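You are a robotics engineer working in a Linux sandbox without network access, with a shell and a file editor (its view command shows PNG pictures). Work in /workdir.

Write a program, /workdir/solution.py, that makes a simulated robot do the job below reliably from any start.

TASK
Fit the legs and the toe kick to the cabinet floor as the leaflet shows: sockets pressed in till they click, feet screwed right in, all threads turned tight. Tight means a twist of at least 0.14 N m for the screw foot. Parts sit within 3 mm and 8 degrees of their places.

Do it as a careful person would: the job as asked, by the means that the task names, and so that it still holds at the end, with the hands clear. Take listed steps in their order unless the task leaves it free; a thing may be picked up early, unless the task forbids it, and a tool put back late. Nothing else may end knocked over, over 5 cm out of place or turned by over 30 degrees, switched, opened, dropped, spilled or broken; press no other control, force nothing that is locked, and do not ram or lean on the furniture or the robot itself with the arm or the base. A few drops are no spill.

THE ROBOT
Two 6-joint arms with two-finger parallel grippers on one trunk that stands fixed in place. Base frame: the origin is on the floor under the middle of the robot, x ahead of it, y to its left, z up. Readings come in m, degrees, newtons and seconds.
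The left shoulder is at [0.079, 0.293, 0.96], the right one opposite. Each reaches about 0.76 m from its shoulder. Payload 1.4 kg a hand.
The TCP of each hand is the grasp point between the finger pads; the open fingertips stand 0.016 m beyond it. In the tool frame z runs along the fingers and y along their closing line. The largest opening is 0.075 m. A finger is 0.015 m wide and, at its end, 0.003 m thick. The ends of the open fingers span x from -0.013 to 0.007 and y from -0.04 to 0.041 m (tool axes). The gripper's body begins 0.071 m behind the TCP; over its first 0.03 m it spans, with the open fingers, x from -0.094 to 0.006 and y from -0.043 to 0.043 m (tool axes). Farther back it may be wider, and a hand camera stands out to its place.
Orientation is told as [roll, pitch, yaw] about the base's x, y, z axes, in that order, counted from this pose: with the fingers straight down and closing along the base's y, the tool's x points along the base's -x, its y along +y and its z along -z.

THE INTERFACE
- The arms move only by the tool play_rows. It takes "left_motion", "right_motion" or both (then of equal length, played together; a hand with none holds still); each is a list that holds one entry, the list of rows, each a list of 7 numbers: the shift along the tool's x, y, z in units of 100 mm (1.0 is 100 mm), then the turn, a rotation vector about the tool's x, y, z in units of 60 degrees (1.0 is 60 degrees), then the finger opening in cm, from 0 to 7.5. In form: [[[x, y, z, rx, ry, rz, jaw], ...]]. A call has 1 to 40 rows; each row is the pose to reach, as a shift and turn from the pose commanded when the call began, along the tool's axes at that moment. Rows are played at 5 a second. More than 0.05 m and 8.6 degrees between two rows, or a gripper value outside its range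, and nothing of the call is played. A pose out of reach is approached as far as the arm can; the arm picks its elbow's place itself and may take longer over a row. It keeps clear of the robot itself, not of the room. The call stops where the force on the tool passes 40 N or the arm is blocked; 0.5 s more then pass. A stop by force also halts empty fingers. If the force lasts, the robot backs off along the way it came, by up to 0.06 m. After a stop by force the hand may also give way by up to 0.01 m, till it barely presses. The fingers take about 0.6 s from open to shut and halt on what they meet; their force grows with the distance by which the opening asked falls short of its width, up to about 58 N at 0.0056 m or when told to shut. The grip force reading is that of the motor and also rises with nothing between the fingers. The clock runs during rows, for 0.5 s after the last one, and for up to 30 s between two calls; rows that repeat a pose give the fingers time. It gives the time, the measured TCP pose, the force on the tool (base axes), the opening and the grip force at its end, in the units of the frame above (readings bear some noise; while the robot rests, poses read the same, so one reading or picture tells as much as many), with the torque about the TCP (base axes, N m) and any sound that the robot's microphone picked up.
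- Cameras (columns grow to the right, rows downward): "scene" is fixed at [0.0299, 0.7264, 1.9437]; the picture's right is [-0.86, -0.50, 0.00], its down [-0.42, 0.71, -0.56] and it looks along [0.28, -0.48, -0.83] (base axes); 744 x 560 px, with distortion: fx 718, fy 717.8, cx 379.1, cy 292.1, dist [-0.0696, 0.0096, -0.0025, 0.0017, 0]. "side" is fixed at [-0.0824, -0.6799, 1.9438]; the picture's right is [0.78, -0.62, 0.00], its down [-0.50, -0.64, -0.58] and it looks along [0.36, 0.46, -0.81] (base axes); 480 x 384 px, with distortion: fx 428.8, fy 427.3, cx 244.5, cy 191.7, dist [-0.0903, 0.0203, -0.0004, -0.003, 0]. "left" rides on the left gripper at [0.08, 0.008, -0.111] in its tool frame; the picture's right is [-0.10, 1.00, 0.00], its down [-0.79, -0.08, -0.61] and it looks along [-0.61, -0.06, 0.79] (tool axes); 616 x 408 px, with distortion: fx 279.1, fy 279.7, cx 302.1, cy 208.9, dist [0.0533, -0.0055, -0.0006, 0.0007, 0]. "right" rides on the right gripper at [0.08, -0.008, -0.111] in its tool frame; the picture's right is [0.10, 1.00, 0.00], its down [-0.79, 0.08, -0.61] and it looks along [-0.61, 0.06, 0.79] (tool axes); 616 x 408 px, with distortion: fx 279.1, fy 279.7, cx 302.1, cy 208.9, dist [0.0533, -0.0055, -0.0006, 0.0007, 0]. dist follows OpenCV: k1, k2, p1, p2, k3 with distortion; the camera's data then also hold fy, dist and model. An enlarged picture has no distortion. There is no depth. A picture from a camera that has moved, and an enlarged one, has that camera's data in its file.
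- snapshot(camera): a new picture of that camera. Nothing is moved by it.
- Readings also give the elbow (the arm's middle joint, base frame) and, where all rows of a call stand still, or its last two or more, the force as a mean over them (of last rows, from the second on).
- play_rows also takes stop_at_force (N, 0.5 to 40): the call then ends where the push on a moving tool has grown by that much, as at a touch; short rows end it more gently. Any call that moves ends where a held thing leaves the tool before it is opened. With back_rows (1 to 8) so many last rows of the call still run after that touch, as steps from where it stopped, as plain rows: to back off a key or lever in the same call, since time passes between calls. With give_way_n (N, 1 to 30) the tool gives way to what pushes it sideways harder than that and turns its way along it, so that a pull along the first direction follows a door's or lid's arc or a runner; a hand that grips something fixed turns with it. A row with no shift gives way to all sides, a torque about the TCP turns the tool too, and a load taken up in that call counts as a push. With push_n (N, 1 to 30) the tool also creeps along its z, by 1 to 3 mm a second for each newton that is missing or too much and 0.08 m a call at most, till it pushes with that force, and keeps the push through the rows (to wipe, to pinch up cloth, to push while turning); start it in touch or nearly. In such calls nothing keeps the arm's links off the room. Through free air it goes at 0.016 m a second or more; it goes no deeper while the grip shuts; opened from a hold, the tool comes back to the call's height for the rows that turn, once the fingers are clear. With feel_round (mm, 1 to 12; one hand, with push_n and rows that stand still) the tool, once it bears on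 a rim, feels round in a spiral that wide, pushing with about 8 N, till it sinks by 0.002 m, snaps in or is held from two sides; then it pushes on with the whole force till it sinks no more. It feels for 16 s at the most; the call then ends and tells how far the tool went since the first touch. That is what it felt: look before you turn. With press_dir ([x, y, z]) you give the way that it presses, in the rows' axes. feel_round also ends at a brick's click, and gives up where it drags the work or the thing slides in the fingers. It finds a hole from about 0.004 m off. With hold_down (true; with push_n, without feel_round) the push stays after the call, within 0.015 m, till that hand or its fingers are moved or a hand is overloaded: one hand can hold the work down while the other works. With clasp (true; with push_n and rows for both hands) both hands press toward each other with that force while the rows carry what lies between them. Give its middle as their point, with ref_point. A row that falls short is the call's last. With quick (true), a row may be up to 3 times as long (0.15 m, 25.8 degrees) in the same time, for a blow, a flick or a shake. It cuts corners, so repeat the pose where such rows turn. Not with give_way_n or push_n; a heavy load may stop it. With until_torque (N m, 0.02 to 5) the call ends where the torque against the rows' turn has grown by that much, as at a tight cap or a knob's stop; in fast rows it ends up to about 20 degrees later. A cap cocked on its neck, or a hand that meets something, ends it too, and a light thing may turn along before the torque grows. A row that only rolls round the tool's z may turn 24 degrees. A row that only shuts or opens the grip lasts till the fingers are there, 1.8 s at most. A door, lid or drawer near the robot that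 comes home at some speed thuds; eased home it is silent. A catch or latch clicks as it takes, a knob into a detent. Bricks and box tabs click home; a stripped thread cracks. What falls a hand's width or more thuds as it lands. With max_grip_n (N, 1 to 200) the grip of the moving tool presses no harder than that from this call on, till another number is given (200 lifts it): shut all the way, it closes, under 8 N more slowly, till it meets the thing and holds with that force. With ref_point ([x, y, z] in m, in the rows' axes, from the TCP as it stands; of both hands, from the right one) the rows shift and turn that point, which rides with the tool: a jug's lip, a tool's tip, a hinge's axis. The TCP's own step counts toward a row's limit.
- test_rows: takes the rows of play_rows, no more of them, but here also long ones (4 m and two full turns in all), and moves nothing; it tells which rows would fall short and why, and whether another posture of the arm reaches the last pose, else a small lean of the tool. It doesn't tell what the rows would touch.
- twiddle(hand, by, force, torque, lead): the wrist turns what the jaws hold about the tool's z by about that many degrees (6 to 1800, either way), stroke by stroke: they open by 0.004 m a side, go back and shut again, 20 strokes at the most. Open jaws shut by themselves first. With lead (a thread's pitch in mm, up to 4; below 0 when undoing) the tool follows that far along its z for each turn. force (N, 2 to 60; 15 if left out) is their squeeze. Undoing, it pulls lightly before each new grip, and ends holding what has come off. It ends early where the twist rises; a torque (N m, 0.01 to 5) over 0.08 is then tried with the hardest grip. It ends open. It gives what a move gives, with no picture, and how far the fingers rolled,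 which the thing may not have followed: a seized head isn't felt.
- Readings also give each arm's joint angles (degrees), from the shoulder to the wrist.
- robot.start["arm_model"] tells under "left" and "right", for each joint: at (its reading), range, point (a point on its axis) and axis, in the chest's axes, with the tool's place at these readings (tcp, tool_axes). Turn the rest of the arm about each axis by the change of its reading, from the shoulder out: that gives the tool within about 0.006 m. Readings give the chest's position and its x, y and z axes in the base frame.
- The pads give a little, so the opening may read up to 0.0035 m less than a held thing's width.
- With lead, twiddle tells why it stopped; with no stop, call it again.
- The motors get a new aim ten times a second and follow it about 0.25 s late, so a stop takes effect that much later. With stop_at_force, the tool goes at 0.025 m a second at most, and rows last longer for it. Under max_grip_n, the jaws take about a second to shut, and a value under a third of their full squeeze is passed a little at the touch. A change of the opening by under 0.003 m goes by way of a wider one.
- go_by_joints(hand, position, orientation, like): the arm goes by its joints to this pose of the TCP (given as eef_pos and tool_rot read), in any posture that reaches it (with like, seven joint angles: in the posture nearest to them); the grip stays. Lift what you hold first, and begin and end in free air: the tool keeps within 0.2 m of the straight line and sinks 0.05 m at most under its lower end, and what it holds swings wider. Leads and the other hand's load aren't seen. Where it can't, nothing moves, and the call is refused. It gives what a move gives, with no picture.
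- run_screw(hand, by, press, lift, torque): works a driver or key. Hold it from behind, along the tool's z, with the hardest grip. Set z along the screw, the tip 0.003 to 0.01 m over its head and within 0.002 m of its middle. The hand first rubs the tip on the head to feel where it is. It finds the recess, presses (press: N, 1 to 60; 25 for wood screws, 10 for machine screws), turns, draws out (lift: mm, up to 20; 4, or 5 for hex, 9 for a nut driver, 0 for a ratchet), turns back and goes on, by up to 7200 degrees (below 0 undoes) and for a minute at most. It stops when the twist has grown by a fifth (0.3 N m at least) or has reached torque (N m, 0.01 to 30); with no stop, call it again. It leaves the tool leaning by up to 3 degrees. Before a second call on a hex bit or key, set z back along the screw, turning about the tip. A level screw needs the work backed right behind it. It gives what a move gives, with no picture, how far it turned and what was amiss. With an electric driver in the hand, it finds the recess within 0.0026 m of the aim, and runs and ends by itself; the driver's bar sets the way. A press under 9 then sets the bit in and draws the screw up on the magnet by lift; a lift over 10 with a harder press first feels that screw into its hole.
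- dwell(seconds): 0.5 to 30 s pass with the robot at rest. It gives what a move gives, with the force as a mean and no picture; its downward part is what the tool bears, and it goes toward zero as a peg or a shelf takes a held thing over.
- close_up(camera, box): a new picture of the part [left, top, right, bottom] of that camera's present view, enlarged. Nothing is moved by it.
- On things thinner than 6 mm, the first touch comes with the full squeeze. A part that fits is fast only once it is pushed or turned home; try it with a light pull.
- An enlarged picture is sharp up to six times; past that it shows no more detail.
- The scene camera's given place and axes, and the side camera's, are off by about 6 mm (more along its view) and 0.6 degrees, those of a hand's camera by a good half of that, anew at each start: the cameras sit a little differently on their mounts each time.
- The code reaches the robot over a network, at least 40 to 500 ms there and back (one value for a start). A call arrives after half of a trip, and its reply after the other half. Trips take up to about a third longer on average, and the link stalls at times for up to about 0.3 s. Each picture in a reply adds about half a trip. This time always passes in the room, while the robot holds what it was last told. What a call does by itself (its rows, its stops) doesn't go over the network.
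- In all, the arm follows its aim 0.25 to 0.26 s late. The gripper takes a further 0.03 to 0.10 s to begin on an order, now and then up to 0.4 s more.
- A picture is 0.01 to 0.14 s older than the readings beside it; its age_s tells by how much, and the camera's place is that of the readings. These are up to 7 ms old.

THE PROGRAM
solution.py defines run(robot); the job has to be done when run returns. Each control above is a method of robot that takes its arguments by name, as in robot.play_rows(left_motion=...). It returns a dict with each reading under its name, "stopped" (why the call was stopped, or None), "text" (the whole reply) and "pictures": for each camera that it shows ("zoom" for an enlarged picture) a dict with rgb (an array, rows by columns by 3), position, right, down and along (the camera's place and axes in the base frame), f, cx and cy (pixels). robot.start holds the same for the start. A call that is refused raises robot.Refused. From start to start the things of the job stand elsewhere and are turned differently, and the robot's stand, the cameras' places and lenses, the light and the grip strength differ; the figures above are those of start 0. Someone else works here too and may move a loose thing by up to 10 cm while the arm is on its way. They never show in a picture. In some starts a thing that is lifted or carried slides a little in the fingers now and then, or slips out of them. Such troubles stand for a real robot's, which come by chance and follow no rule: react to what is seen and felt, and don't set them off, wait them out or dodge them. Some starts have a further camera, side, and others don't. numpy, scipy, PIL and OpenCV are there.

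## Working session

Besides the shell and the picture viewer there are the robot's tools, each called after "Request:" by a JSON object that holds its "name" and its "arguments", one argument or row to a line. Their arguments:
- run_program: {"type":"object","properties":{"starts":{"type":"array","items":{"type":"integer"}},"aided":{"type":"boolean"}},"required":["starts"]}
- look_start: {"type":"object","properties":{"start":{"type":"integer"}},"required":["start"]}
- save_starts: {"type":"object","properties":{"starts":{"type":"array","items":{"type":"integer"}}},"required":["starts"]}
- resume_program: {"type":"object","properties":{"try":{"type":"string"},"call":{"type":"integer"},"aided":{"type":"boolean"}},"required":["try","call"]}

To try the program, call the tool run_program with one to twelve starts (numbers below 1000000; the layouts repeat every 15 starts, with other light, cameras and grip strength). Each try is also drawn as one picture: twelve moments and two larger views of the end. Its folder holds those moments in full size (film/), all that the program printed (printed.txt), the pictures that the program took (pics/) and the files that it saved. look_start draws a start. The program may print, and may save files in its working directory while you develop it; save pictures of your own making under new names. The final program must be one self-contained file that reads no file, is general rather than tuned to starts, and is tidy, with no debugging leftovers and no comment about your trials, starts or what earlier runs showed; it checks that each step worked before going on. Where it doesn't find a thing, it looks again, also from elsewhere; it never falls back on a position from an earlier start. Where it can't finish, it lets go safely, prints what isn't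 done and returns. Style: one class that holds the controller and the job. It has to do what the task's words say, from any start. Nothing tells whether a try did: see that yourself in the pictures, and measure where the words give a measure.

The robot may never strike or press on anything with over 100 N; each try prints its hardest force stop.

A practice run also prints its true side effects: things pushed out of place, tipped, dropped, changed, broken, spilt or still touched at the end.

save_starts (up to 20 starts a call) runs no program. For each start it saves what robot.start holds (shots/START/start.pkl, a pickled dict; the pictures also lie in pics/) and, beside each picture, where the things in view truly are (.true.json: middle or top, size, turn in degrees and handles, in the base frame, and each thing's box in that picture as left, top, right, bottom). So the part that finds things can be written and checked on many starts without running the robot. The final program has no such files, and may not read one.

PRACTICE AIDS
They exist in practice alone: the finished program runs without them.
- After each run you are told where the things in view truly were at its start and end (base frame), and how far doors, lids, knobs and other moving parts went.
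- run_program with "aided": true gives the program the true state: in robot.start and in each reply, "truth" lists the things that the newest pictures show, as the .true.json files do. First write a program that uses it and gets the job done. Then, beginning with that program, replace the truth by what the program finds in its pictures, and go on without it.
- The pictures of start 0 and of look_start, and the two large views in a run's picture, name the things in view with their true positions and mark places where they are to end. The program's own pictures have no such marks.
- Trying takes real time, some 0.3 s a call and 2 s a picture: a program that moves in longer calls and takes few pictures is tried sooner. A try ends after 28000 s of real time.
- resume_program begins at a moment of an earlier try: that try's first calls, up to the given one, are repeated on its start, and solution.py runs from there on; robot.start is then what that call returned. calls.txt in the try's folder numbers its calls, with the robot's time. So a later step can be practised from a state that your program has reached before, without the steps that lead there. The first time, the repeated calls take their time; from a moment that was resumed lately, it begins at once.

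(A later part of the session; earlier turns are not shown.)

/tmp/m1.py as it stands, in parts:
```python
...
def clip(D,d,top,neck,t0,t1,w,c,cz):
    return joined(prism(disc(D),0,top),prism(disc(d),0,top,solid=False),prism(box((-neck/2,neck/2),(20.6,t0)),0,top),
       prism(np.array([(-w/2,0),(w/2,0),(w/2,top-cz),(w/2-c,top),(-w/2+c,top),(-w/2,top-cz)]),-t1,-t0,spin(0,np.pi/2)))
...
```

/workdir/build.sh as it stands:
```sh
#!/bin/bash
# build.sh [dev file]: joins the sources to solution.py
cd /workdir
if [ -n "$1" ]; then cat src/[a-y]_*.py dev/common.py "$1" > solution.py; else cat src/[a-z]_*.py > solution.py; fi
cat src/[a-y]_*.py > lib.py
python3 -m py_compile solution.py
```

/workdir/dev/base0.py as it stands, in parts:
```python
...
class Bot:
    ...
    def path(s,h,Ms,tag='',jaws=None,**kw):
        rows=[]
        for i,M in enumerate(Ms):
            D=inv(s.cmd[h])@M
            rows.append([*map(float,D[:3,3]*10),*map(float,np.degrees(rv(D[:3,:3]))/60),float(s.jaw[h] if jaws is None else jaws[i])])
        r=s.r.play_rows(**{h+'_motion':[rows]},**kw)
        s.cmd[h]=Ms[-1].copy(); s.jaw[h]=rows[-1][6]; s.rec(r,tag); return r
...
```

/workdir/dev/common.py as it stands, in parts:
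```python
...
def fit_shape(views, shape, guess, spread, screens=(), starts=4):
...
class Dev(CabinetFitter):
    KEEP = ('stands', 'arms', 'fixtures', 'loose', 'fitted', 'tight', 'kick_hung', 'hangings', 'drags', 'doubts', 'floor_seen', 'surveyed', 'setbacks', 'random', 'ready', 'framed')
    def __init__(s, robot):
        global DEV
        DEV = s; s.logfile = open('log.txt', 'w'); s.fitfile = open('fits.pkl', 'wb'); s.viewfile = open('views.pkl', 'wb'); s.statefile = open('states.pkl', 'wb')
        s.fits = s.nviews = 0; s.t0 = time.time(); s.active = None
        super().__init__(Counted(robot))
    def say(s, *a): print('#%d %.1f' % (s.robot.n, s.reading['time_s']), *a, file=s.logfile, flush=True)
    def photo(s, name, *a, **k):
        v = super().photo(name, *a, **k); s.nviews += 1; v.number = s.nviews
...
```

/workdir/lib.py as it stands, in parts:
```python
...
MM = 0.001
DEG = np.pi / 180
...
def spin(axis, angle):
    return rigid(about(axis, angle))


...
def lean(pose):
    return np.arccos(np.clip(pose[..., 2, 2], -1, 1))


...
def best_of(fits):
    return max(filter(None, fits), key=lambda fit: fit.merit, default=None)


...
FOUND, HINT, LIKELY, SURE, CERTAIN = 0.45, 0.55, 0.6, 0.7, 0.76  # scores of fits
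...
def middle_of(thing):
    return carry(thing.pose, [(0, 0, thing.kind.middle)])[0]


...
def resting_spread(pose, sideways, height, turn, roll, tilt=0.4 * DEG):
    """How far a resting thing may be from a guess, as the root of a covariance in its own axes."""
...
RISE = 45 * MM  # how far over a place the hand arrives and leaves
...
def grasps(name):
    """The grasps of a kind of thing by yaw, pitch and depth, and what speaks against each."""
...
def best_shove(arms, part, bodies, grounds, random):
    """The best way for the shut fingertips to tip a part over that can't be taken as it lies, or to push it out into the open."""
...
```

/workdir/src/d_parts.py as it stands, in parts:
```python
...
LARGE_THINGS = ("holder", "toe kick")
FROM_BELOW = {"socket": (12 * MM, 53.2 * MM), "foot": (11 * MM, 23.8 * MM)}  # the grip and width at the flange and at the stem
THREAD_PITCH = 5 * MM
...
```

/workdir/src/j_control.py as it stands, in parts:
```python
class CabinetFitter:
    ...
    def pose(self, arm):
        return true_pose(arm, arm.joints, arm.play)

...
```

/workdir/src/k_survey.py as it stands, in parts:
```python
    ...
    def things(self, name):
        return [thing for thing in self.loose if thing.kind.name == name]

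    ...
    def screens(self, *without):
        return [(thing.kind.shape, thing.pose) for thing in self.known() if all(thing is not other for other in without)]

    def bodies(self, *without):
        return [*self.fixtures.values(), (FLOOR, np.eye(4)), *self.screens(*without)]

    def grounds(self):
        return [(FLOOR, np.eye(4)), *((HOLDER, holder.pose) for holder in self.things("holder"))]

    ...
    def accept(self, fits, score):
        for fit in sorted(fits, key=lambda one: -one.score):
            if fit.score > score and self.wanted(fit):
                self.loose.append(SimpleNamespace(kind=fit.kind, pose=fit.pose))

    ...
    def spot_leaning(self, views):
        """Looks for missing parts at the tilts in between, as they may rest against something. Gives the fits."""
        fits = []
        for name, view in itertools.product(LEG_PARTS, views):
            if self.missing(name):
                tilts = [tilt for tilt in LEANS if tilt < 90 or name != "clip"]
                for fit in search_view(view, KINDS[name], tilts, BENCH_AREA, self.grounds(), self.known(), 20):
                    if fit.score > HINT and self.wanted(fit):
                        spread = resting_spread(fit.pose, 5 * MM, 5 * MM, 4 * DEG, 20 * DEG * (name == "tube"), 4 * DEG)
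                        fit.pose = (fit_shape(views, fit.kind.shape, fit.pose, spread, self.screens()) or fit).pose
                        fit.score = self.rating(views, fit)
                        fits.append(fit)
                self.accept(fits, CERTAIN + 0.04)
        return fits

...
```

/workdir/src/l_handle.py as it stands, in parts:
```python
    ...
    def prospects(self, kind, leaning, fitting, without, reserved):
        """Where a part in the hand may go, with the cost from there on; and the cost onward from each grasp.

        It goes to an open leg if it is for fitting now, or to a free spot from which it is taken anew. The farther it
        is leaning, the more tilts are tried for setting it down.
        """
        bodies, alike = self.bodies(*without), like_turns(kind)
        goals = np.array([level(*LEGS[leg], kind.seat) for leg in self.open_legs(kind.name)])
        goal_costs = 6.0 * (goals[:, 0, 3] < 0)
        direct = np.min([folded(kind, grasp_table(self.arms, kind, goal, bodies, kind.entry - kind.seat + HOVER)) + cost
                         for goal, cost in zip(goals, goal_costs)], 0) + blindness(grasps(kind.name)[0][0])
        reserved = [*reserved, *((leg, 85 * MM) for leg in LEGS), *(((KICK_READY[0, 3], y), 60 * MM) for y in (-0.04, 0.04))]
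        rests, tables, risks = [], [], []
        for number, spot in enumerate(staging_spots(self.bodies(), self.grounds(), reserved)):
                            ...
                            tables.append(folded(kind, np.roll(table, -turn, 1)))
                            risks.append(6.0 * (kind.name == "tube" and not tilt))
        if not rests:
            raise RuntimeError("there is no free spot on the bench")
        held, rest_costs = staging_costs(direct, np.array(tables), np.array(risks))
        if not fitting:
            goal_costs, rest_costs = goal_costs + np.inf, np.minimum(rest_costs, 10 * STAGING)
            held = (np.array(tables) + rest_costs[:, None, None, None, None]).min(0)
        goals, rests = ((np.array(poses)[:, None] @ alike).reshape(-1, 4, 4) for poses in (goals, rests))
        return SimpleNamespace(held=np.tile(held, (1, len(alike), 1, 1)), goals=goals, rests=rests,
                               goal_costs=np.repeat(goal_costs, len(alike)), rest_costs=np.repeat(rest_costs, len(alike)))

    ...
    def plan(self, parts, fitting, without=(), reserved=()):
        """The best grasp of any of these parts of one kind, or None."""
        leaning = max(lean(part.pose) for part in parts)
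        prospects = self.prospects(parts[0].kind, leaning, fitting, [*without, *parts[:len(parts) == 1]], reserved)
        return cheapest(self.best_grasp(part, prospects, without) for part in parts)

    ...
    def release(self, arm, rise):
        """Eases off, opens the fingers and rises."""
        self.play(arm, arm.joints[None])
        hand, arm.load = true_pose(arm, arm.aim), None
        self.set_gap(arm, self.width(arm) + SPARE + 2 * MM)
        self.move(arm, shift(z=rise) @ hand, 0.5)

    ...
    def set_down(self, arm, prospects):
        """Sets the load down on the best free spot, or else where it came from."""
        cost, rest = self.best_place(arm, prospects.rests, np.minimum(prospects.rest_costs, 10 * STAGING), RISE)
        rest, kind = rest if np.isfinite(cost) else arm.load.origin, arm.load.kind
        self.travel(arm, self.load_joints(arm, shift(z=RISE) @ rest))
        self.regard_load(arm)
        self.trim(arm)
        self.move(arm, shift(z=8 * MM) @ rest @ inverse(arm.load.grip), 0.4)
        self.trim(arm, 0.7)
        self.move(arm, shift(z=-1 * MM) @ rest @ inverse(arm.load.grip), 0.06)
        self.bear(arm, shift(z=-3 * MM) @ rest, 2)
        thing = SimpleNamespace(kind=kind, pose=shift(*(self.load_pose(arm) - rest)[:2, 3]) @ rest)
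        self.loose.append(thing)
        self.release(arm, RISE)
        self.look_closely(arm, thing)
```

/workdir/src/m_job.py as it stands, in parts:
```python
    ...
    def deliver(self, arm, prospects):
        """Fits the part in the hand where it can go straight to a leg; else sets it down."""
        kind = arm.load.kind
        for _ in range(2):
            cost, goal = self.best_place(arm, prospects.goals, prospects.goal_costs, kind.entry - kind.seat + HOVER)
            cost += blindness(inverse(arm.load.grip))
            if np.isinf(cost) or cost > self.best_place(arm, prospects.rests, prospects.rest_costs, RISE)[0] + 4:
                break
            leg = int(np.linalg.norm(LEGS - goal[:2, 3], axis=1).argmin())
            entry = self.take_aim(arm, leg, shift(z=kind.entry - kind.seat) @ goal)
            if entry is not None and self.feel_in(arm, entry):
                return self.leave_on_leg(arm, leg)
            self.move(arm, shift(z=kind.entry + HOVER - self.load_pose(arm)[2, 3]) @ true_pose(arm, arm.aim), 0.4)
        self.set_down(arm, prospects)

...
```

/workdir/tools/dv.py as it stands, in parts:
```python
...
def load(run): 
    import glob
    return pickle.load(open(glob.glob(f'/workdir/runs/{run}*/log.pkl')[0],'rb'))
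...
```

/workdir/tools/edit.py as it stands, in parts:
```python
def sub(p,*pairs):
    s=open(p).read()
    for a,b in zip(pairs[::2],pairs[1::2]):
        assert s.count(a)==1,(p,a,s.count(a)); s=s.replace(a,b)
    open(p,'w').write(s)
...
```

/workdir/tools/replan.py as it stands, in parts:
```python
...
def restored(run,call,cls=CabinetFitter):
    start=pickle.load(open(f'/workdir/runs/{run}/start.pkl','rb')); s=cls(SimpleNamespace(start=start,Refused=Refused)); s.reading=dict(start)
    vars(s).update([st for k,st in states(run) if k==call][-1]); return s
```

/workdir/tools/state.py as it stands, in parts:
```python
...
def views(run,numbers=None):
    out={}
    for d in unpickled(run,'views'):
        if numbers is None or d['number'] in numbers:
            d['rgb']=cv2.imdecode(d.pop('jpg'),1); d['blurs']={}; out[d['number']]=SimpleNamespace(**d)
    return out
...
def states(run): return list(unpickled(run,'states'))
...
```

```bash
cd /workdir; for s in 36 40 42 34; do echo == $s; grep -n "GRASP\|TROUBLE\|look_closely" runs/028_start$s/log.txt | grep -i "foot\|socket" | head -12 | cut -c1-230; done
```

```text
== 36
70:#61 130.5   fit6 refit<look_closely FOOT v[36] moved [ 5.  -2.3  6.2  0.3 -0.2  0.4] at [  90.2 -454.8    3.2    0.3   -0.6    0.5] score 0.63 n 114
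72:#62 132.3 GRASP right foot [  90. -455.   35.] pitch 50 joints [-18.  31. 133. -36.  -3.   1.]
91:#77 155.8   fit10 refit<look_closely FOOT v[39] moved [-2.4  4.   0.1 -2.  -1.2 -1.5] at [  11.6 -252.4   51.2   55.5   70.4  -36.8] score 0.35 n 82
93:#78 155.8   fit11 refit<look_closely FOOT v[40] moved [-2.7  4.   0.5 -2.5 -1.5 -1.3] at [  11.3 -252.4   51.6   55.    70.   -36.8] score 0.38 n 86
200:#175 336.6   fit21 refit<look_closely SOCKET v[81] moved [ 1.2 -2.   0.2  0.1 -0.3  0.3] at [-132.6 -351.2    0.3    0.1   -0.2   53.2] score 0.86 n 171
202:#176 338.4 GRASP right socket [-133. -351.   22.] pitch 0 joints [-12.  15. 142.  23.  -1.  27.]
211:#183 348.4 GRASP dropped socket [-114. -270.  106.]
251:#223 463.6   fit25 refit<look_closely FOOT v[101] moved [-3.6 -3.3 -3.9 -1.2 -0.5  7. ] at [  12.4 -241.1   30.7   31.3   53.3  -55.1] score 0.80 n 115
253:#224 465.8 GRASP right foot [  26. -265.   47.] pitch 29 joints [ -6.  52.  83.  61. -24.  53.]
272:#239 489.2   fit29 refit<look_closely FOOT v[104] moved [ 0.1  0.  -1.8 -0.  -0.   0.5] at [ 0.9 -0.7 16.2 -0.  -0.  45.5] score 0.87 n 125
275:#243 495.2   fit30 refit<look_closely SOCKET v[105] moved [ 0.5 -2.7  2.7 -0.1  1.   0.4] at [-106.  -290.1   31.6   -8.7  107.8    5.8] score 0.77 n 143
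277:#244 497.0 GRASP right socket [ -85. -287.   25.] pitch 18 joints [ 10.  40. 107.  50.  -0.   3.]
== 40
72:#63 118.3   fit6 refit<look_closely FOOT v[37] moved [ 1.7 -3.9  4.1  0.   0.   0.1] at [-149.7 -449.5    2.1   -0.2   -0.2   -0.2] score 0.92 n 130
74:#64 120.0 GRASP right foot [-150. -449.   34.] pitch 40 joints [-48.  54.  96.  72.   1.  -2.]
91:#79 147.1   fit9 refit<look_closely FOOT v[40] moved [ 2.4 -1.9  2.6  4.1 -2.3 -0.3] at [  48.4  310.2   53.7   13.5 -105.    77.2] score 0.91 n 143
95:#82 158.6   fit10 refit<look_closely FOOT v[41] moved [-1.5  1.2 -0.2  1.3 -0.6  0.7] at [  46.9  311.4   53.5   14.4 -106.5   76.8] score 0.55 n 88
97:#83 158.6   fit11 refit<look_closely FOOT v[42] moved [-1.1  0.8 -0.9  1.7 -0.9  0.2] at [  47.3  311.    52.7   14.  -107.    76.1] score 0.51 n 88
99:#84 160.5 GRASP left foot [ 31. 284.  50.] pitch 34 joints [ 12.  54.  84.  70.  23. -42.]
279:#251 506.5   fit24 refit<look_closely SOCKET v[109] moved [ 0.4  1.3  0.1  0.2  0.3 -0.3] at [-115.5  259.    -0.5    0.4    0.3   58.8] score 0.84 n 170
281:#252 508.1 GRASP left socket [-115.  259.   21.] pitch 5 joints [-22.  18. 139.  30.  -2.   9.]
290:#259 517.6 GRASP dropped socket [-114.  246.   96.]
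330:#299 636.1   fit28 refit<look_closely SOCKET v[129] moved [ 0.6  1.3 -0.6  0.2 -0.2 -0.2] at [-75.6 246.   37.5  -4.5 178.   -1.9] score 0.70 n 112
332:#300 637.6 GRASP left socket [-75. 246.  15.] pitch 2 joints [-16.  19. 136.  24.  -1. -19.]
351:#314 656.0   fit33 refit<look_closely SOCKET v[132] moved [ 0.6  0.2 -1.4  0.   0.2  0.3] at [   1.6   74.5   53.6  -46.1 -173.8   -0. ] score 0.64 n 108
== 42
71:#62 122.0   fit6 refit<look_closely SOCKET v[36] moved [ 1.3  6.8  1.3  0.3 -0.2 -3.4] at [-114.8  382.9    2.9    0.1   -0.3   51.3] score 0.65 n 156
74:#64 128.2   fit7 refit<look_closely SOCKET v[37] moved [-0.9 -4.5 -0.9  0.4 -0.5 -0.2] at [-115.7  378.4    2.     0.3   -0.9   51.1] score 0.67 n 161
77:#66 134.7   fit8 refit<look_closely SOCKET v[38] moved [ 1.1  5.1  0.7  0.1  0.3 -0.2] at [-114.6  383.5    2.7    0.4   -0.7   50.9] score 0.68 n 156
293:#258 484.9   fit38 refit<look_closely FOOT v[129] moved [-0.7 -9.2  1.1  0.1 -0.  -0.4] at [ -78.  -448.3   -0.2    0.3    0.    -0.4] score 0.09 n 139
295:#259 484.9   fit39 refit<look_closely FOOT v[130] moved [ 17.  -15.7   0.5   0.1  -0.    0.1] at [ -60.3 -454.9   -0.8    0.3    0.     0.1] score 0.19 n 132
== 34
175:#153 236.8   fit18 refit<look_closely SOCKET v[72] moved [ 0.4  1.2 -1.2  0.   0.4  0.5] at [-140.7  238.2   -0.9    0.4    0.2   63.8] score 0.82 n 170
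177:#154 238.5 GRASP left socket [-141.  238.   21.] pitch 5 joints [-24.  33. 113.  31.   1.   4.]
186:#161 248.8 GRASP dropped socket [-103.  169.  104.]
225:#198 374.3   fit22 refit<look_closely SOCKET v[91] moved [-7.7 -2.8  0.7 -2.8 -0.2  2.7] at [-126.7  174.6   13.4  -40.    33.8   93.6] score 0.34 n 158
227:#199 374.3   fit23 refit<look_closely SOCKET v[92] moved [-8.4 -6.3  0.2  3.   0.2  2.8] at [-127.4  171.1   12.9  -35.3   29.2   95.1] score 0.27 n 154
```

```bash
cd /workdir; export OMP_NUM_THREADS=1 OPENBLAS_NUM_THREADS=1; sed -n 328,335p runs/028_start41/log.txt | cut -c1-200; cat /tmp/v.py; cat tools/state.py | head -40
```

```text
#275 389.7 SURVEY [('holder', 27, 311, 11, 0), ('holder', 27, -309, 12, 0), ('toe kick', 184, 3, 56, 0), ('socket', -124, 241, 23, 0), ('tube', 184, 268, 55, 0), ('tube', -107, 320, 54, 0), ('tube', 2
#278 409.8     r travel<go_over 25 tcp [-11.8   6.3  96.8] off [ 1.3 -0.3  2.6  0.1 -0.1  0.1] F [ 1.  -0.2  0.7] T [-0.05  0.02 -0.02] gap 42.2 0.1 q [ 47  18 131 -21  15  12] e [ 0.14  0.33  0.2  -0
#279 409.8   view126 right
#279 409.8   fit43 refit<look_closely FOOT v[126] moved [-0.9  0.5 -0.5  0.   0.   0.5] at [ -9.   10.1  58.7 155.3  90.6   0. ] score 0.59 n 93
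#280 409.8   view127 right
#280 409.8   fit44 refit<look_closely FOOT v[127] moved [-0.9  0.5 -0.5  0.   0.1  3.1] at [ -9.   10.   58.8 153.3  94.1  -0. ] score 0.55 n 93
#281 411.3     r travel<go_over 2 tcp [-11.9   7.   96.7] off [ 2.1 -0.1  3.1  0.2 -0.3 -0.2] F [0.5 0.  0.5] T [0.02 0.   0.  ] gap 42.2 0.1 q [ 47  18 132 -21  15  12] e [ 0.13  0.29  0.22 -0.14 -0.
#281 411.3 GRASP right foot [-9. 10. 27.] pitch 50 joints [ 47.  28. 134. -32.  15.  12.]
import sys; sys.path.insert(0,'/workdir')
from solution import *
run=sys.argv[1]; want=list(map(int,sys.argv[2].split(',')))
ims=[cv2.resize(cv2.imdecode(v['jpg'],1),(616,408)) for v in unpickled(f'/workdir/runs/{run}/views.pkl') if v['number'] in want]
while len(ims)%2: ims.append(ims[0]*0)
cv2.imwrite('/tmp/a.png',np.vstack([np.hstack(ims[i:i+2]) for i in range(0,len(ims),2)]))
import sys; sys.path.insert(0,'/workdir/tools')
from dv import *
import lib, glob
SHARED = {**{n: v for n, v in vars(lib).items() if isinstance(v, SimpleNamespace)}, **{'kind ' + n: k for n, k in KINDS.items()}}
class Loader(pickle.Unpickler):
    def persistent_load(s, n): return SHARED[n]
def unpickled(run,what):
    f = open(f'/workdir/runs/{run}/{what}.pkl', 'rb')
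    while True:
        try: yield Loader(f).load()
        except EOFError: return
def views(run,numbers=None):
    out={}
    for d in unpickled(run,'views'):
        if numbers is None or d['number'] in numbers:
            d['rgb']=cv2.imdecode(d.pop('jpg'),1); d['blurs']={}; out[d['number']]=SimpleNamespace(**d)
    return out
def fits(run): return {f['n']:SimpleNamespace(**f) for f in unpickled(run,'fits')}
def states(run): return list(unpickled(run,'states'))
def show(run,ns,which=0):
    F=fits(run); V=views(run,{n for k in ns for n in F[k].views}); ims=[]
    for k in ns:
        f=F[k]
        for n in f.views if which is None else f.views[which:which+1]:
            v=V[n]; im=bright(v.rgb); draw(im,v,f.shape,f.guess,(0,120,255),f.screens,0.7)
            if f.fit: draw(im,v,f.shape,f.fit.pose,(255,0,0),f.screens,0.9)
            cv2.putText(im,f'{run[4:]} fit{k} {f.who[0]} {f.fit.score if f.fit else 0:.2f}',(5,18),0,0.55,(0,255,0),2); ims.append(im)
    return ims
if __name__=='__main__':
    ims=[]
    for a in sys.argv[1:]:
        run,ns=a.split(':'); ims+=show(run,[int(n) for n in ns.split(',')],None)
    sheet(ims,min(len(ims),2 if len(ims)<=4 else 3),scale=1 if len(ims)<=4 else 0.8)
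```

```bash
cd /workdir; export OMP_NUM_THREADS=1 OPENBLAS_NUM_THREADS=1; timeout 100 python3 tools/state.py 028_start41:43 028_start36:10 028_start34:22 028_start40:10
```

```text
(no output)
```

View /tmp/a.png

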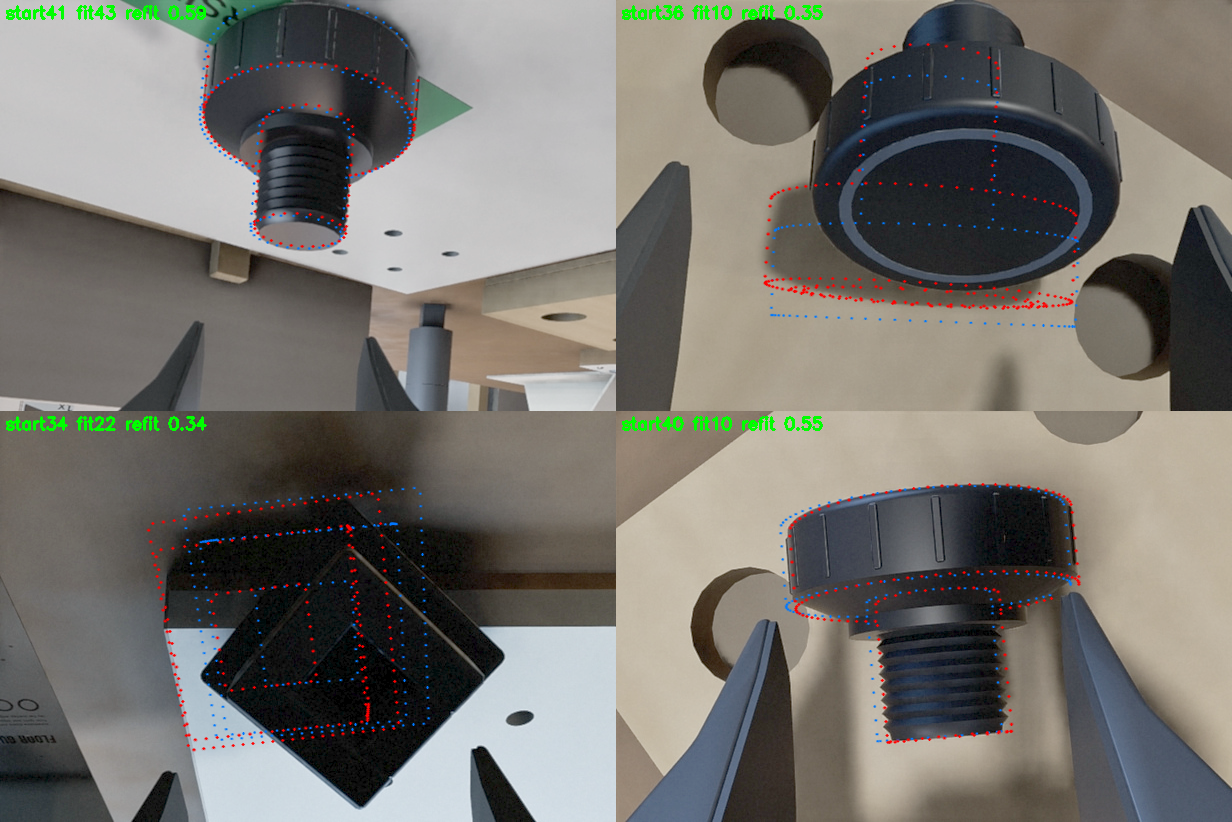

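```bash
cd /workdir; grep -n "GRASP\|TROUBLE\|  fit" runs/028_start32/log.txt | tail -24 | cut -c1-210
```

```text
355:#316 615.0 GRASP right socket [ 26. 284.  49.] pitch 57 joints [ 60.  48.  98. -25.  25.  22.]
361:#321 621.0   fit35 regard_load<fetch SOCKET v[138] moved [-1.5 -0.5  0.7  0.8 -1.1  0. ] at [ 40.5 290.9  88.   96.1 -56.1 -41.1] score 0.93 n 112
364:#323 624.3   fit36 regard_load<set_down SOCKET v[139] moved [ 0.1  0.1 -0.1 -0.1  0.1 -0.2] at [-68.5  31.9  87.4 102.  -27.5 -21.9] score 0.95 n 112
372:#330 634.0   fit37 refit<look_closely SOCKET v[140] moved [ 1.5  2.6  0.6  0.7 -0.4 -0.1] at [-62.   37.8  47.9 104.  -27.9 -20.7] score 0.86 n 170
375:#334 638.1   fit38 refit<look_closely SOCKET v[141] moved [-0.9 -2.  -1.  -0.4  0.4 -0.1] at [-62.9  35.8  46.9 103.5 -27.7 -21. ] score 0.89 n 155
377:#335 639.6 GRASP right socket [-74.  18.  41.] pitch 56 joints [ 26.  20. 166. -63. -28. -16.]
383:#340 646.2   fit39 regard_load<fetch SOCKET v[142] moved [-0.8  0.3  0.5  1.6 -0.9  0.2] at [-66.   35.7  88.8 104.8 -27.5 -20.9] score 0.94 n 110
386:#342 649.4   fit40 regard_load<set_down SOCKET v[143] moved [-0.2 -0.   0.1  0.1 -0.3  0.1] at [ 50.4 291.1 100.1  95.1 -54.7 -41. ] score 0.93 n 109
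394:#349 658.2   fit41 refit<look_closely SOCKET v[144] moved [ 1.1  3.   4.1  1.1 -1.  -0.7] at [ 50.3 301.   57.4  96.2 -55.9 -41.7] score 0.87 n 167
397:#353 662.1   fit42 refit<look_closely SOCKET v[145] moved [ 0.5 -1.3 -0.7  0.  -0.  -0.1] at [ 50.7 299.6  56.7  96.2 -56.  -41.7] score 0.87 n 167
399:#354 663.5 GRASP right socket [ 32. 289.  50.] pitch 57 joints [ 60.  49.  95. -24.  25.  22.]
406:#360 670.5   fit43 regard_load<fetch SOCKET v[146] moved [-0.1 -1.4  0.6  0.5 -1.3 -0.4] at [ 48.4 296.3  90.1  96.1 -56.9 -41.1] score 0.92 n 119
409:#362 673.7   fit44 regard_load<set_down SOCKET v[147] moved [ 0.  -0.2 -0.1 -0.1  0.1  0.7] at [-66.9  32.2  88.7 102.3 -26.7 -21.1] score 0.94 n 110
417:#369 683.5   fit45 refit<look_closely SOCKET v[148] moved [ 0.6  2.8  0.6  0.8 -0.4  0.3] at [-62.5  36.3  47.9 104.1 -27.6 -20.5] score 0.88 n 172
420:#373 686.7   fit46 refit<look_closely SOCKET v[149] moved [-0.  -1.4 -0.7 -0.6  0.3 -0.1] at [-62.5  35.   47.1 103.5 -27.5 -20.8] score 0.90 n 158
422:#374 688.2 GRASP right socket [-73.  17.  41.] pitch 56 joints [ 26.  20. 166. -63. -28. -17.]
428:#379 694.8   fit47 regard_load<fetch SOCKET v[150] moved [-0.8 -1.4 -0.3  1.4 -0.7  0. ] at [-67.   33.   87.2 104.5 -27.1 -21. ] score 0.94 n 113
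431:#381 698.0   fit48 regard_load<set_down SOCKET v[151] moved [-0.1 -0.   0.   0.1 -0.2  0.1] at [ 49.5 292.5  96.8  94.9 -54.5 -41. ] score 0.93 n 113
439:#388 706.8   fit49 refit<look_closely SOCKET v[152] moved [ 0.1  2.6  4.2  1.1 -1.  -0.7] at [ 49.1 299.8  57.5  96.2 -55.9 -41.7] score 0.87 n 168
442:#392 710.7   fit50 refit<look_closely SOCKET v[153] moved [ 1.  -1.9 -1.  -0.  -0.  -0.2] at [ 50.  297.9  56.4  96.1 -56.1 -41.8] score 0.87 n 167
444:#393 712.2 GRASP right socket [ 32. 288.  50.] pitch 57 joints [ 60.  49.  96. -24.  25.  22.]
451:#399 719.0   fit51 regard_load<fetch SOCKET v[154] moved [-0.5 -1.1  0.5  0.8 -1.1 -0.6] at [ 47.5 294.8  89.5  96.1 -57.  -41.7] score 0.92 n 119
454:#401 722.3   fit52 regard_load<set_down SOCKET v[155] moved [ 0.1 -0.1 -0.1 -0.1  0.1  0.6] at [-69.6  31.9  87.6 102.1 -26.3 -21.5] score 0.95 n 109
462:#408 732.0   fit53 refit<look_closely SOCKET v[156] moved [ 3.2  2.2  0.7  0.9 -0.4  0.1] at [-60.7  36.   48.  104.3 -27.8 -20.6] score 0.87 n 173
```

```bash
cd /workdir; cp -r src old/src_028; cat tools/replan.py | head -40; cat tools/edit.py; grep -n "def resting_spread" -A14 src/*.py | cut -d- -f3- | cut -c1-170; grep -n "def best_of" -A6 src/*.py | cut -c1-170; grep -n "def __init__" -A26 src/j_control.py | cut -c1-170; grep -n "SURVEY\|view" runs/028_start34/log.txt | sed -n '/dropped/,$p' | head -3; sed -n 186,224p runs/028_start34/log.txt | grep "view\|SURVEY" | cut -c1-60 | tr '\n' ' '
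```

```text
import sys; sys.path.insert(0,'/workdir/tools')
from state import *
class Refused(Exception): pass
def restored(run,call,cls=CabinetFitter):
    start=pickle.load(open(f'/workdir/runs/{run}/start.pkl','rb')); s=cls(SimpleNamespace(start=start,Refused=Refused)); s.reading=dict(start)
    vars(s).update([st for k,st in states(run) if k==call][-1]); return s
def sub(p,*pairs):
    s=open(p).read()
    for a,b in zip(pairs[::2],pairs[1::2]):
        assert s.count(a)==1,(p,a,s.count(a)); s=s.replace(a,b)
    open(p,'w').write(s)
def between(p,a,b,new):
    s=open(p).read(); i=s.index(a); j=s.index(b,i) if b else len(s); open(p,'w').write(s[:i]+new+s[j:])
src/e_search.py:44:def resting_spread(pose, sideways, height, turn, roll, tilt=0.4 * DEG):
    """How far a resting thing may be from a guess, as the root of a covariance in its own axes."""
    root = np.zeros((6, 6))
    root[:3, :3] = pose[:3, :3].T * (sideways, sideways, height)
    if abs(pose[2, 2]) > 0.95:
        root[3:, 3:] = np.diag([tilt, tilt, max(turn, roll)])
    else:
        root[3:, 3:] = np.c_[pose[2, :3] * turn, unit(np.cross(pose[2, :3], UP)) * max(tilt, 3 * DEG), UP * max(roll, DEG)]
    return root


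def held_spread(load, scale):
    """How far a thing in the hand may be from a guess: it slides and pivots between the pads, and a tube may be turned."""
    hand = inverse(load.grip)
    axes = hand[:3, :3]
src/c_shapes.py:182:def best_of(fits):
src/c_shapes.py-183-    return max(filter(None, fits), key=lambda fit: fit.merit, default=None)
src/c_shapes.py-184-
src/c_shapes.py-185-
src/c_shapes.py-186-def fit_edges(views, shape, guess, spread, screens, starts):
src/c_shapes.py-187-    """The pose of a shape whose edges lie best on those in the views, or None where too little of it shows.
src/c_shapes.py-188-
6:    def __init__(self, robot):
7-        self.robot = robot
8-        self.reading = robot.start
9-        self.clicked = False
10-        self.lenses = {name: make_view(picture) for name, picture in robot.start["pictures"].items()}
11-        self.stands = {name: shift(z=-BENCH_HEIGHT) @ lens.pose for name, lens in self.lenses.items() if name not in HANDS}
12-        self.arms = [self.make_arm(hand) for hand in HANDS]
13-        self.fixtures = {"bench": (BENCH, np.eye(4))}
14-        self.loose = []
15-        self.fitted = {}  # by the kind's name and the leg
16-        self.tight = set()
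17-        self.kick_hung, self.hangings, self.drags = False, 0, 0
18-        self.doubts = []  # places where a close look didn't find what a survey had
19-        self.floor_seen = None
20-        self.framed = self.ready = self.surveyed = False
21-        self.setbacks = 0
22-        self.random = np.random.default_rng(0)
23-
24-    # ------------------------------------------------------------------------------------------ controller
25-
26-    def make_arm(self, hand):
27-        """aim is where the joints should be, trail how far they stay behind an order, sent the last order."""
28-        links = arm_links(self.reading["arm_model"][hand], np.array(self.reading["chest position"]))
29-        read = self.read_pose(hand)
30-        joints = backward(links, read)[0]
31-        return SimpleNamespace(
32-            name=hand, links=links, stand=shift(z=-BENCH_HEIGHT), errors=np.zeros_like(ERROR_SPREAD), sightings=[],
#168 258.3   view74 scene #169 258.3   view75 side #170 258.3   view76 scene #171 258.3   view77 side #172 258.3   view78 scene #173 258.3   view79 side #174 258.3   view80 scene #175 258.3   view81 side #177 293.5   view82 right #180 303.6   view83 left #182 308.3   view84 left #185 318.5   view85 right #187 323.6   view86 right #189 328.6   view87 right #191 332.4   view88 right #192 332.4   view89 scene #193 332.4   view90 side #193 332.4 SURVEY [('holder', 27, 312, 11, 0), ('holder', 27 #198 374.3   view91 left 
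```

```bash
cd /workdir; export OMP_NUM_THREADS=1 OPENBLAS_NUM_THREADS=1; python3 - <<'EOF'
import sys; sys.path.insert(0,'tools')
from edit import *
sub('src/d_parts.py', '"foot": (11 * MM, 23.8 * MM)}', '"foot": (5 * MM, 23.8 * MM)}')
sub('src/j_control.py', '''        self.setbacks = 0
''', '''        self.setbacks = 0
        self.detours = 0  # how often a part was set down since the last one was fitted
''')
sub('src/l_handle.py', '''        goals, rests = ((np.array''', '''        held = held + self.random.uniform(0, 8 * np.clip(self.detours - 2, 0, 4), held.shape[:3] + (1,))
        goals, rests = ((np.array''',
'''        is leaning, the more tilts are tried for setting it down.
''', '''        is leaning, the more tilts are tried for setting it down. After many detours, chance leads to other grasps.
''',
'''        self.loose.append(thing)
        self.release(arm, RISE)
''', '''        self.loose.append(thing)
        self.detours += 1
        self.release(arm, RISE)
''')
sub('src/m_job.py', '''        kind = arm.load.kind
        if kind.name == "socket":
            self.fitted''', '''        kind, self.detours = arm.load.kind, 0
        if kind.name == "socket":
            self.fitted''')
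sub('src/k_survey.py', '''                        spread = resting_spread(fit.pose, 5 * MM, 5 * MM, 4 * DEG, 20 * DEG * (name == "tube"), 4 * DEG)
                        fit.pose = (fit_shape(views, fit.kind.shape, fit.pose, spread, self.screens()) or fit).pose
''', '''                        guesses = [fit.pose @ spin(2, turn * DEG) for turn in ((0, 30, 60) if name == "socket" else (0,))]
                        roll = {"tube": 20, "socket": 12}.get(name, 0) * DEG
                        closer = [fit_shape(views, fit.kind.shape, guess, resting_spread(guess, 5 * MM, 5 * MM, 4 * DEG, roll, 4 * DEG),
                                            self.screens()) for guess in guesses]
                        fit.pose = (best_of(closer) or fit).pose
''')
sub('dev/common.py', "'setbacks', 'random'", "'setbacks', 'detours', 'random'")
EOF
./build.sh; cat > /tmp/t5.py <<'EOF'
import sys; sys.path.insert(0,'/workdir/tools')
from replan import *
run='028_start34'
print([k for k,_ in states(run)])
k=[k for k,_ in states(run) if k<170][-1]
s=restored(run,k); V=views(run,set(range(76,89))); print([(t.kind.name,(middle_of(t)*1000).round()) for t in s.things('socket')])
import time; t=time.time()
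fits=s.spot_leaning(list(V.values())); print(time.time()-t)
for f in sorted(fits,key=lambda f:-f.score)[:5]: print((middle_of(f)*1000).round(), round(lean(f.pose)/DEG), round(f.score,2), f.pose[2,:3].round(2))
s.accept(fits,LIKELY); P=s.things('socket')[-1:]; print((middle_of(P[0])*1000).round())
g=s.plan(P,True); print('plan',g and g.cost)
n=best_shove(s.arms,P[0],s.bodies(P[0]),s.grounds(),s.random); print('shove', n and (n.cost,n.way))
EOF
timeout 400 python3 /tmp/t5.py
```

```text
[47, 74, 104, 134, 164, 202]
[('socket', array([-136., -248.,   22.])), ('socket', array([-142.,  337.,   22.])), ('socket', array([ -94., -443.,   22.]))]
14.536842823028564
[-111.  186.   35.] 42 0.99 [-0.49  0.46  0.74]
[-114.  179.   42.] 42 0.83 [-0.41  0.52  0.74]
[-111.  186.   35.]
plan None
shove (np.float64(1.2840637358961955), array([-0.0347,  0.0489,  0.    ]))
```

```bash
cd /workdir; export OMP_NUM_THREADS=1 OPENBLAS_NUM_THREADS=1; (timeout 200 python3 tools/mock.py 7,4,12 own > /tmp/m1.txt 2>&1 &); python3 -m pyflakes solution.py 2>&1 | head; python3 - <<'EOF'
import re,collections
s=open('/workdir/solution.py').read()
names=re.findall(r'^(?:    )?def (\w+)',s,re.M)+[n for l in re.findall(r'^([A-Z_, ]+) = ',s,re.M) for n in re.findall(r'\w+',l)]
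print('unused',[n for n in names if len(re.findall(r'\b'+n+r'\b',s))<2])
print('dups',[n for n,c in collections.Counter(names).items() if c>1])
print('maxlen',max(map(len,s.splitlines())), sum(len(l)>140 for l in s.splitlines()), len(s.splitlines()))
print(re.findall(r'.*\b(?:print|open|trial|debug|TODO|layout|truth|earlier)\b\(?.*',s)[:30])
EOF
sed -n 1,60p src/a_geometry.py; sed -n 1,150p src/n_kick.py
```

```text
python3.13: No module named pyflakes
unused ['__init__']
dups []
maxlen 147 2 2503
['SPARE = 18 * MM  # how much wider than a thing the fingers open', '    """The same for the wide open hand to take a fallen part askew; a tube turns into line as the fingers shut."""', '    """The best way for the shut fingertips to tip a part over that can\'t be taken as it lies, or to push it out into the open."""', '    """Whether the open hand comes so near a body with a planned grasp that it may well touch it."""', '        It goes to an open leg if it is for fitting now, or to a free spot from which it is taken anew. The farther it', '        """Brings the open hand down to a pose at a thing, and grips the thing; a little higher if the first grip is amiss."""', '                print(f"Setback: {trouble}.")', '                    print(f"While clearing the {arm.name} hand: {trouble}.")', '        print(f"Not done: {\', \'.join(self.still_to_do())}." if self.still_to_do() else "The legs and the toe kick are fitted.")']
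"""Fits the legs and the toe kick to the cabinet floor.

Everything is worked out in the floor's frame: the origin lies on the bench under the middle of the hole
pattern, x points to the floor's back, y to its left and z up. Lengths are in metres, angles in radians.
"""
import itertools
from functools import lru_cache
from types import SimpleNamespace

import cv2
import numpy as np
from scipy import ndimage
from scipy.optimize import least_squares
from scipy.spatial import ConvexHull
from scipy.spatial.distance import cdist
from scipy.spatial.transform import Rotation

MM = 0.001
DEG = np.pi / 180
HANDS = ("left", "right")
BENCH_HEIGHT = 0.74
FLOOR_TOP = 18 * MM
FLOOR_X = (-0.1552, 0.1248)
FLOOR_Y = (-0.18, 0.18)
LEGS = np.array([(0.075, 0.12), (0.075, -0.12), (-0.075, 0.12), (-0.075, -0.12)])
FRONT_LEGS = (2, 3)
PEGS = np.array([(x, y) for x in (-19 * MM, 19 * MM) for y in (-19 * MM, 19 * MM)])
HOLES = np.array([(*(leg + peg), FLOOR_TOP) for leg in LEGS for peg in PEGS])
UP = np.array([0.0, 0.0, 1.0])
FINGERS_DOWN = np.diag([-1.0, 1.0, -1.0])
OPEN = 75 * MM
STIFFNESS = np.array([80.0, 80.0, 80.0, 10.0, 10.0, 10.0])  # N m per radian that a joint trails its aim


# ---------------------------------------------------------------------------------------------- rigid poses

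def rigid(axes=np.eye(3), place=(0.0, 0.0, 0.0)):
    """4 x 4 poses from axes and places; both may be stacks."""
    axes, place = np.asarray(axes, float), np.asarray(place, float)
    pose = np.zeros(np.broadcast_shapes(axes.shape[:-2], place.shape[:-1]) + (4, 4))
    pose[..., :3, :3], pose[..., :3, 3], pose[..., 3, 3] = axes, place, 1.0
    return pose


def shift(x=0.0, y=0.0, z=0.0):
    return rigid(place=(x, y, z))


def about(axis, angle):
    """Turns about the x (0), y (1) or z (2) axis."""
    angle = np.asarray(angle, float)
    axes = np.zeros(angle.shape + (3, 3))
    i, j = (axis + 1) % 3, (axis + 2) % 3
    axes[..., axis, axis] = 1.0
    axes[..., i, i] = axes[..., j, j] = np.cos(angle)
    axes[..., j, i] = np.sin(angle)
    axes[..., i, j] = -np.sin(angle)
    return axes



    # -------------------------------------------------------------------------------------------- the toe kick

    def room_shift(self):
        """The shift of the floor that best lets the toe kick stand on it clear of the robot's slab; None if none is needed.
        Nothing may be in the floor's way but a holder, which gives way a little."""
        ready = carry(KICK_READY, KICK.edges[::2, :3])
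        if distances(ready, [self.slab()]).min() > 6 * MM:
            return None
        ways = lattice((-100, 100), (-100, 100), (0, 0), 4)[:, :3]
        costs = np.linalg.norm(ways, axis=1) + 4 * np.maximum(12 * MM - distances(ready + ways[:, None], [self.slab()]).min(1), 0)
        beside = [(thing.kind.shape, thing.pose) for thing in self.loose if not self.on_floor(thing)]
        for shape, pose in beside + [body for body in self.fixtures.values() if body[0] is not BENCH]:
            points = carry(pose, shape.edges[::3, :3]) * (1, 1, 0)
            outside = np.maximum(np.subtract((FLOOR_X[0], FLOOR_Y[0]), points[:, :2] - ways[:, None, :2]),
                                 np.subtract(points[:, :2] - ways[:, None, :2], (FLOOR_X[1], FLOOR_Y[1])))
            pushed = np.maximum(2 * MM - outside.max(2).min(1), 0)
            costs += np.where(pushed > 35 * MM * (shape is HOLDER), 1 + pushed, pushed)
        way = ways[costs.argmin()]
        return way if np.linalg.norm(way) > 5 * MM else None

    def drag_floor(self, way):
        """Draws the floor some way over the bench by the foremost socket that a hand can take along, best with a pad
        behind it, and presses that socket down again."""
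        self.drags += 1
        legs, poses = np.argsort(-LEGS @ way[:2]), grasps("socket")[0]
        tables = []
        for rank, socket in enumerate(self.fitted["socket", leg] for leg in legs):
            table = sum(grasp_table(self.arms, socket.kind, pose @ socket.pose, self.bodies(socket)) for pose in (np.eye(4), shift(*way)))
            tables.append(table + 30 * rank - 20 * np.abs((socket.pose @ poses)[..., :3, 1] @ unit(way)))
        if np.isinf(tables).all():
            raise RuntimeError("no socket can be reached to shift the floor")
        rank, number, *best = np.unravel_index(np.argmin(tables), np.shape(tables))
        arm, socket = self.arms[number], self.fitted["socket", legs[rank]]
        arm.gap, hand = socket.kind.width + SPARE, socket.pose @ poses[tuple(best)]
        self.travel(arm, joints_for(arm, shift(z=RISE) @ hand)[0])
        self.close_on(arm, socket, hand)
        arm.load = None
        self.surveyed, hand, trail = False, self.pose(arm), arm.trail
        for share in np.minimum(np.linspace(0.1, 1.6, 11), 1):
            self.move(arm, shift(*share * way) @ hand, 0.15)
            left = np.linalg.norm(way) - (self.pose(arm) - hand)[:3, 3] @ unit(way)
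            if left < 2 * MM or np.linalg.norm(self.reading[f"{arm.name}_force"][:2]) > DRAG_FORCE:
                break
            self.trim(arm, 0.7)
        arm.trail = trail
        self.play(arm, arm.joints[None])
        end = self.pose(arm) @ inverse(hand) @ socket.pose
        self.refer_to(level(*end[:2, 3], socket.kind.seat, heading(end)) @ inverse(socket.pose))
        self.play(arm, arm.joints + np.outer((0.3, 0.6, 1, 1), self.leaning(arm, -UP * CLICK_FORCE, socket.pose[:3, 3])))
        self.release(arm, RISE)

    def kick_grasp(self, kick, goal):
        """The arm and the grasp, at the middle of the toe kick's upper edge, that best take it to a goal. To reach it
        the hand may lean across it; it rights itself in the fingers. Gives the leaning grasp and the righted one."""
        side, pitch, tilt = np.array(list(itertools.product((-90, 90), range(-20, 41, 5), range(0, 46, 3)))).T * DEG
        edge, upright = shift(-kick.kind.width / 2, 0, kick.kind.grip), grasp_poses(np.zeros(3), side, pitch, BACKS[0])
        leaning, righted = edge @ spin(1, -tilt) @ upright, edge @ upright
        costs = np.array([pose_costs(arm, kick.pose @ leaning, KICK_GAP, self.bodies(kick), askew=45 * DEG)
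                          + pose_costs(arm, goal @ righted, KICK_GAP, self.bodies(kick)) + (tilt / (8 * DEG)) ** 2 + 3 * pitch ** 2
                          for arm in self.arms])
        costs += self.random.uniform(0, min(self.setbacks, 3), costs.shape)
        number, best = np.unravel_index(costs.argmin(), costs.shape)
        if np.isinf(costs.min()):
            raise RuntimeError("the toe kick can't be reached")
        return self.arms[number], leaning[best], righted[best]

    def see_kick(self, guess, spreads, screens):
        """The fit of the toe kick near a pose in the fixed cameras; None where they show too little of that place."""
        views = [self.photo(name, carry(guess, KICK.corners), 0.08) for name in self.stands]
        fit = best_of(fit_shape(views, KICK, guess, spread, screens, 6) for spread in spreads)
        return fit if fit and shows_enough(fit, KINDS["toe kick"]) else None

    def see_standing(self, kick):
        """Measures the standing toe kick anew. Tells whether it was seen."""
        height = max(ground_height(middle_of(kick)[None], self.grounds()[:1])[0], STAND_TOP)
        kick.pose = level(*kick.pose[:2, 3], height, heading(kick.pose))
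        spreads = [resting_spread(kick.pose, size * MM, 0.2 * MM, 1.2 * DEG, 0, 0.15 * DEG) for size in (2.5, 7)]
        fit = self.see_kick(kick.pose, spreads, [*self.grounds(), *self.screens(kick)])
        if fit and fit.score > FOUND:
            kick.pose = fit.pose
        return fit and fit.score > FOUND

    def regard_kick(self, arm):
        """Measures how the toe kick hangs in the hand, whose own camera sees it only edge on."""
        if not self.holds(arm):
            raise RuntimeError("the toe kick has left the hand")
        for _ in range(2):
            guess = self.load_pose(arm)
            fit = self.see_kick(guess, [held_spread(arm.load, scale) for scale in (1, 3)], self.screens())
            if fit and fit.score > FOUND:
                arm.load.grip = inverse(self.pose(arm)) @ fit.pose
            if not fit or fit.score > SURE or apart(fit.pose, guess) < 2 * MM:
                return

    def take_kick(self, kick, goal):
        """Takes the toe kick and lifts it free. Gives the arm."""
        arm, leaning, righted = self.kick_grasp(kick, goal)
        arm.gap = KICK_GAP
        self.travel(arm, joints_for(arm, shift(z=RISE) @ kick.pose @ leaning)[0])
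        self.see_standing(kick)
        spread = np.r_[4 * MM, 0.3 * MM, 0.2 * MM, 0.05 * DEG, 0.2 * DEG, 1 * DEG]
        fit = fit_shape([self.photo(arm.name)], KICK, kick.pose, spread, self.screens(kick))
        if not fit or fit.score < FOUND:
            raise RuntimeError("the toe kick isn't where it was seen")
        kick.pose, hand = fit.pose, fit.pose @ leaning
        self.close_on(arm, kick, hand)
        arm.load.grip = inverse(righted @ from_twist(to_twist(inverse(arm.load.grip @ leaning)) * (1, 0, 1, 0, 1, 0)))
        arm.trail = arm.trail + self.leaning(arm, UP * KICK_WEIGHT, hand[:3, 3])
        self.move(arm, shift(z=RISE) @ hand, 0.25)
        self.regard_kick(arm)
        return arm

    def put_kick(self, arm):
        """Stands the toe kick in the hand on the floor, in front of the legs."""
        self.travel(arm, self.load_joints(arm, shift(z=35 * MM) @ KICK_READY))
        self.trim(arm)
        self.regard_kick(arm)
        self.move(arm, shift(z=12 * MM) @ KICK_READY @ inverse(arm.load.grip), 0.2)
        self.settle(arm, 1.5 * MM)
        self.move(arm, shift(z=-1 * MM) @ KICK_READY @ inverse(arm.load.grip), 0.06)
        self.bear(arm, shift(z=-2 * MM) @ KICK_READY, KICK_WEIGHT)
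        self.leave_kick(arm)

    def leave_kick(self, arm):
        """Lets go of the toe kick where it stands on the floor."""
        here = self.load_pose(arm)
        kick = SimpleNamespace(kind=arm.load.kind, pose=level(*here[:2, 3], FLOOR_TOP, heading(here)))
        self.loose.append(kick)
        arm.trail = arm.trail - self.leaning(arm, UP * KICK_WEIGHT, self.pose(arm)[:3, 3])
        self.release(arm, RISE + 10 * MM)
        self.park(arm)
        if not self.see_standing(kick):
            raise RuntimeError("the toe kick isn't seen standing")

    def stand_kick(self, kick):
        self.put_kick(self.take_kick(kick, KICK_READY))

    def see_tabs(self):
        """Where the middle between the clips' tabs is."""
        clips = [self.fitted["clip", leg] for leg in FRONT_LEGS]
        for clip in clips:
            clip.pose = self.see_clip(clip)
        if max(abs(heading(clip.pose)) for clip in clips) > 5 * CLIP_SLACK:
            raise RuntimeError("a clip is turned aside under its foot")
        return np.mean([carry(clip.pose, [(-37.1 * MM, 0, 0)])[0] for clip in clips], 0)

    def hang_kick(self):
        """Does the next thing towards having the toe kick on the tabs, or sees that it is there."""
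        for arm in self.arms:
```

```bash
cd /workdir; sleep 75; cut -c1-100 /tmp/m1.txt; awk 'length>140{print FILENAME": "FNR}' src/*.py
./build.sh; tail -3 solution.py
```

```text
The legs and the toe kick are fitted.
== 7 sim 1040 cpu 28 calls 415 pics 105 Rsocket(-123,238)p0 leg0 p0 Rsocket(-124,345)p10 leg1 p10 Rs
The legs and the toe kick are fitted.
== 4 sim 1133 cpu 26 calls 449 pics 107 Rsocket(-93,-445)p10 leg1 p10 Lsocket(-141,237)p25 leg0 p25 
The legs and the toe kick are fitted.
== 12 sim 1107 cpu 21 calls 450 pics 107 Rsocket(-113,-229)p10 leg1 p10 Rsocket(-108,288)p30 leg0 p3
src/l_handle.py: 186
src/m_job.py: 144

def run(robot):
    CabinetFitter(robot).work()
```

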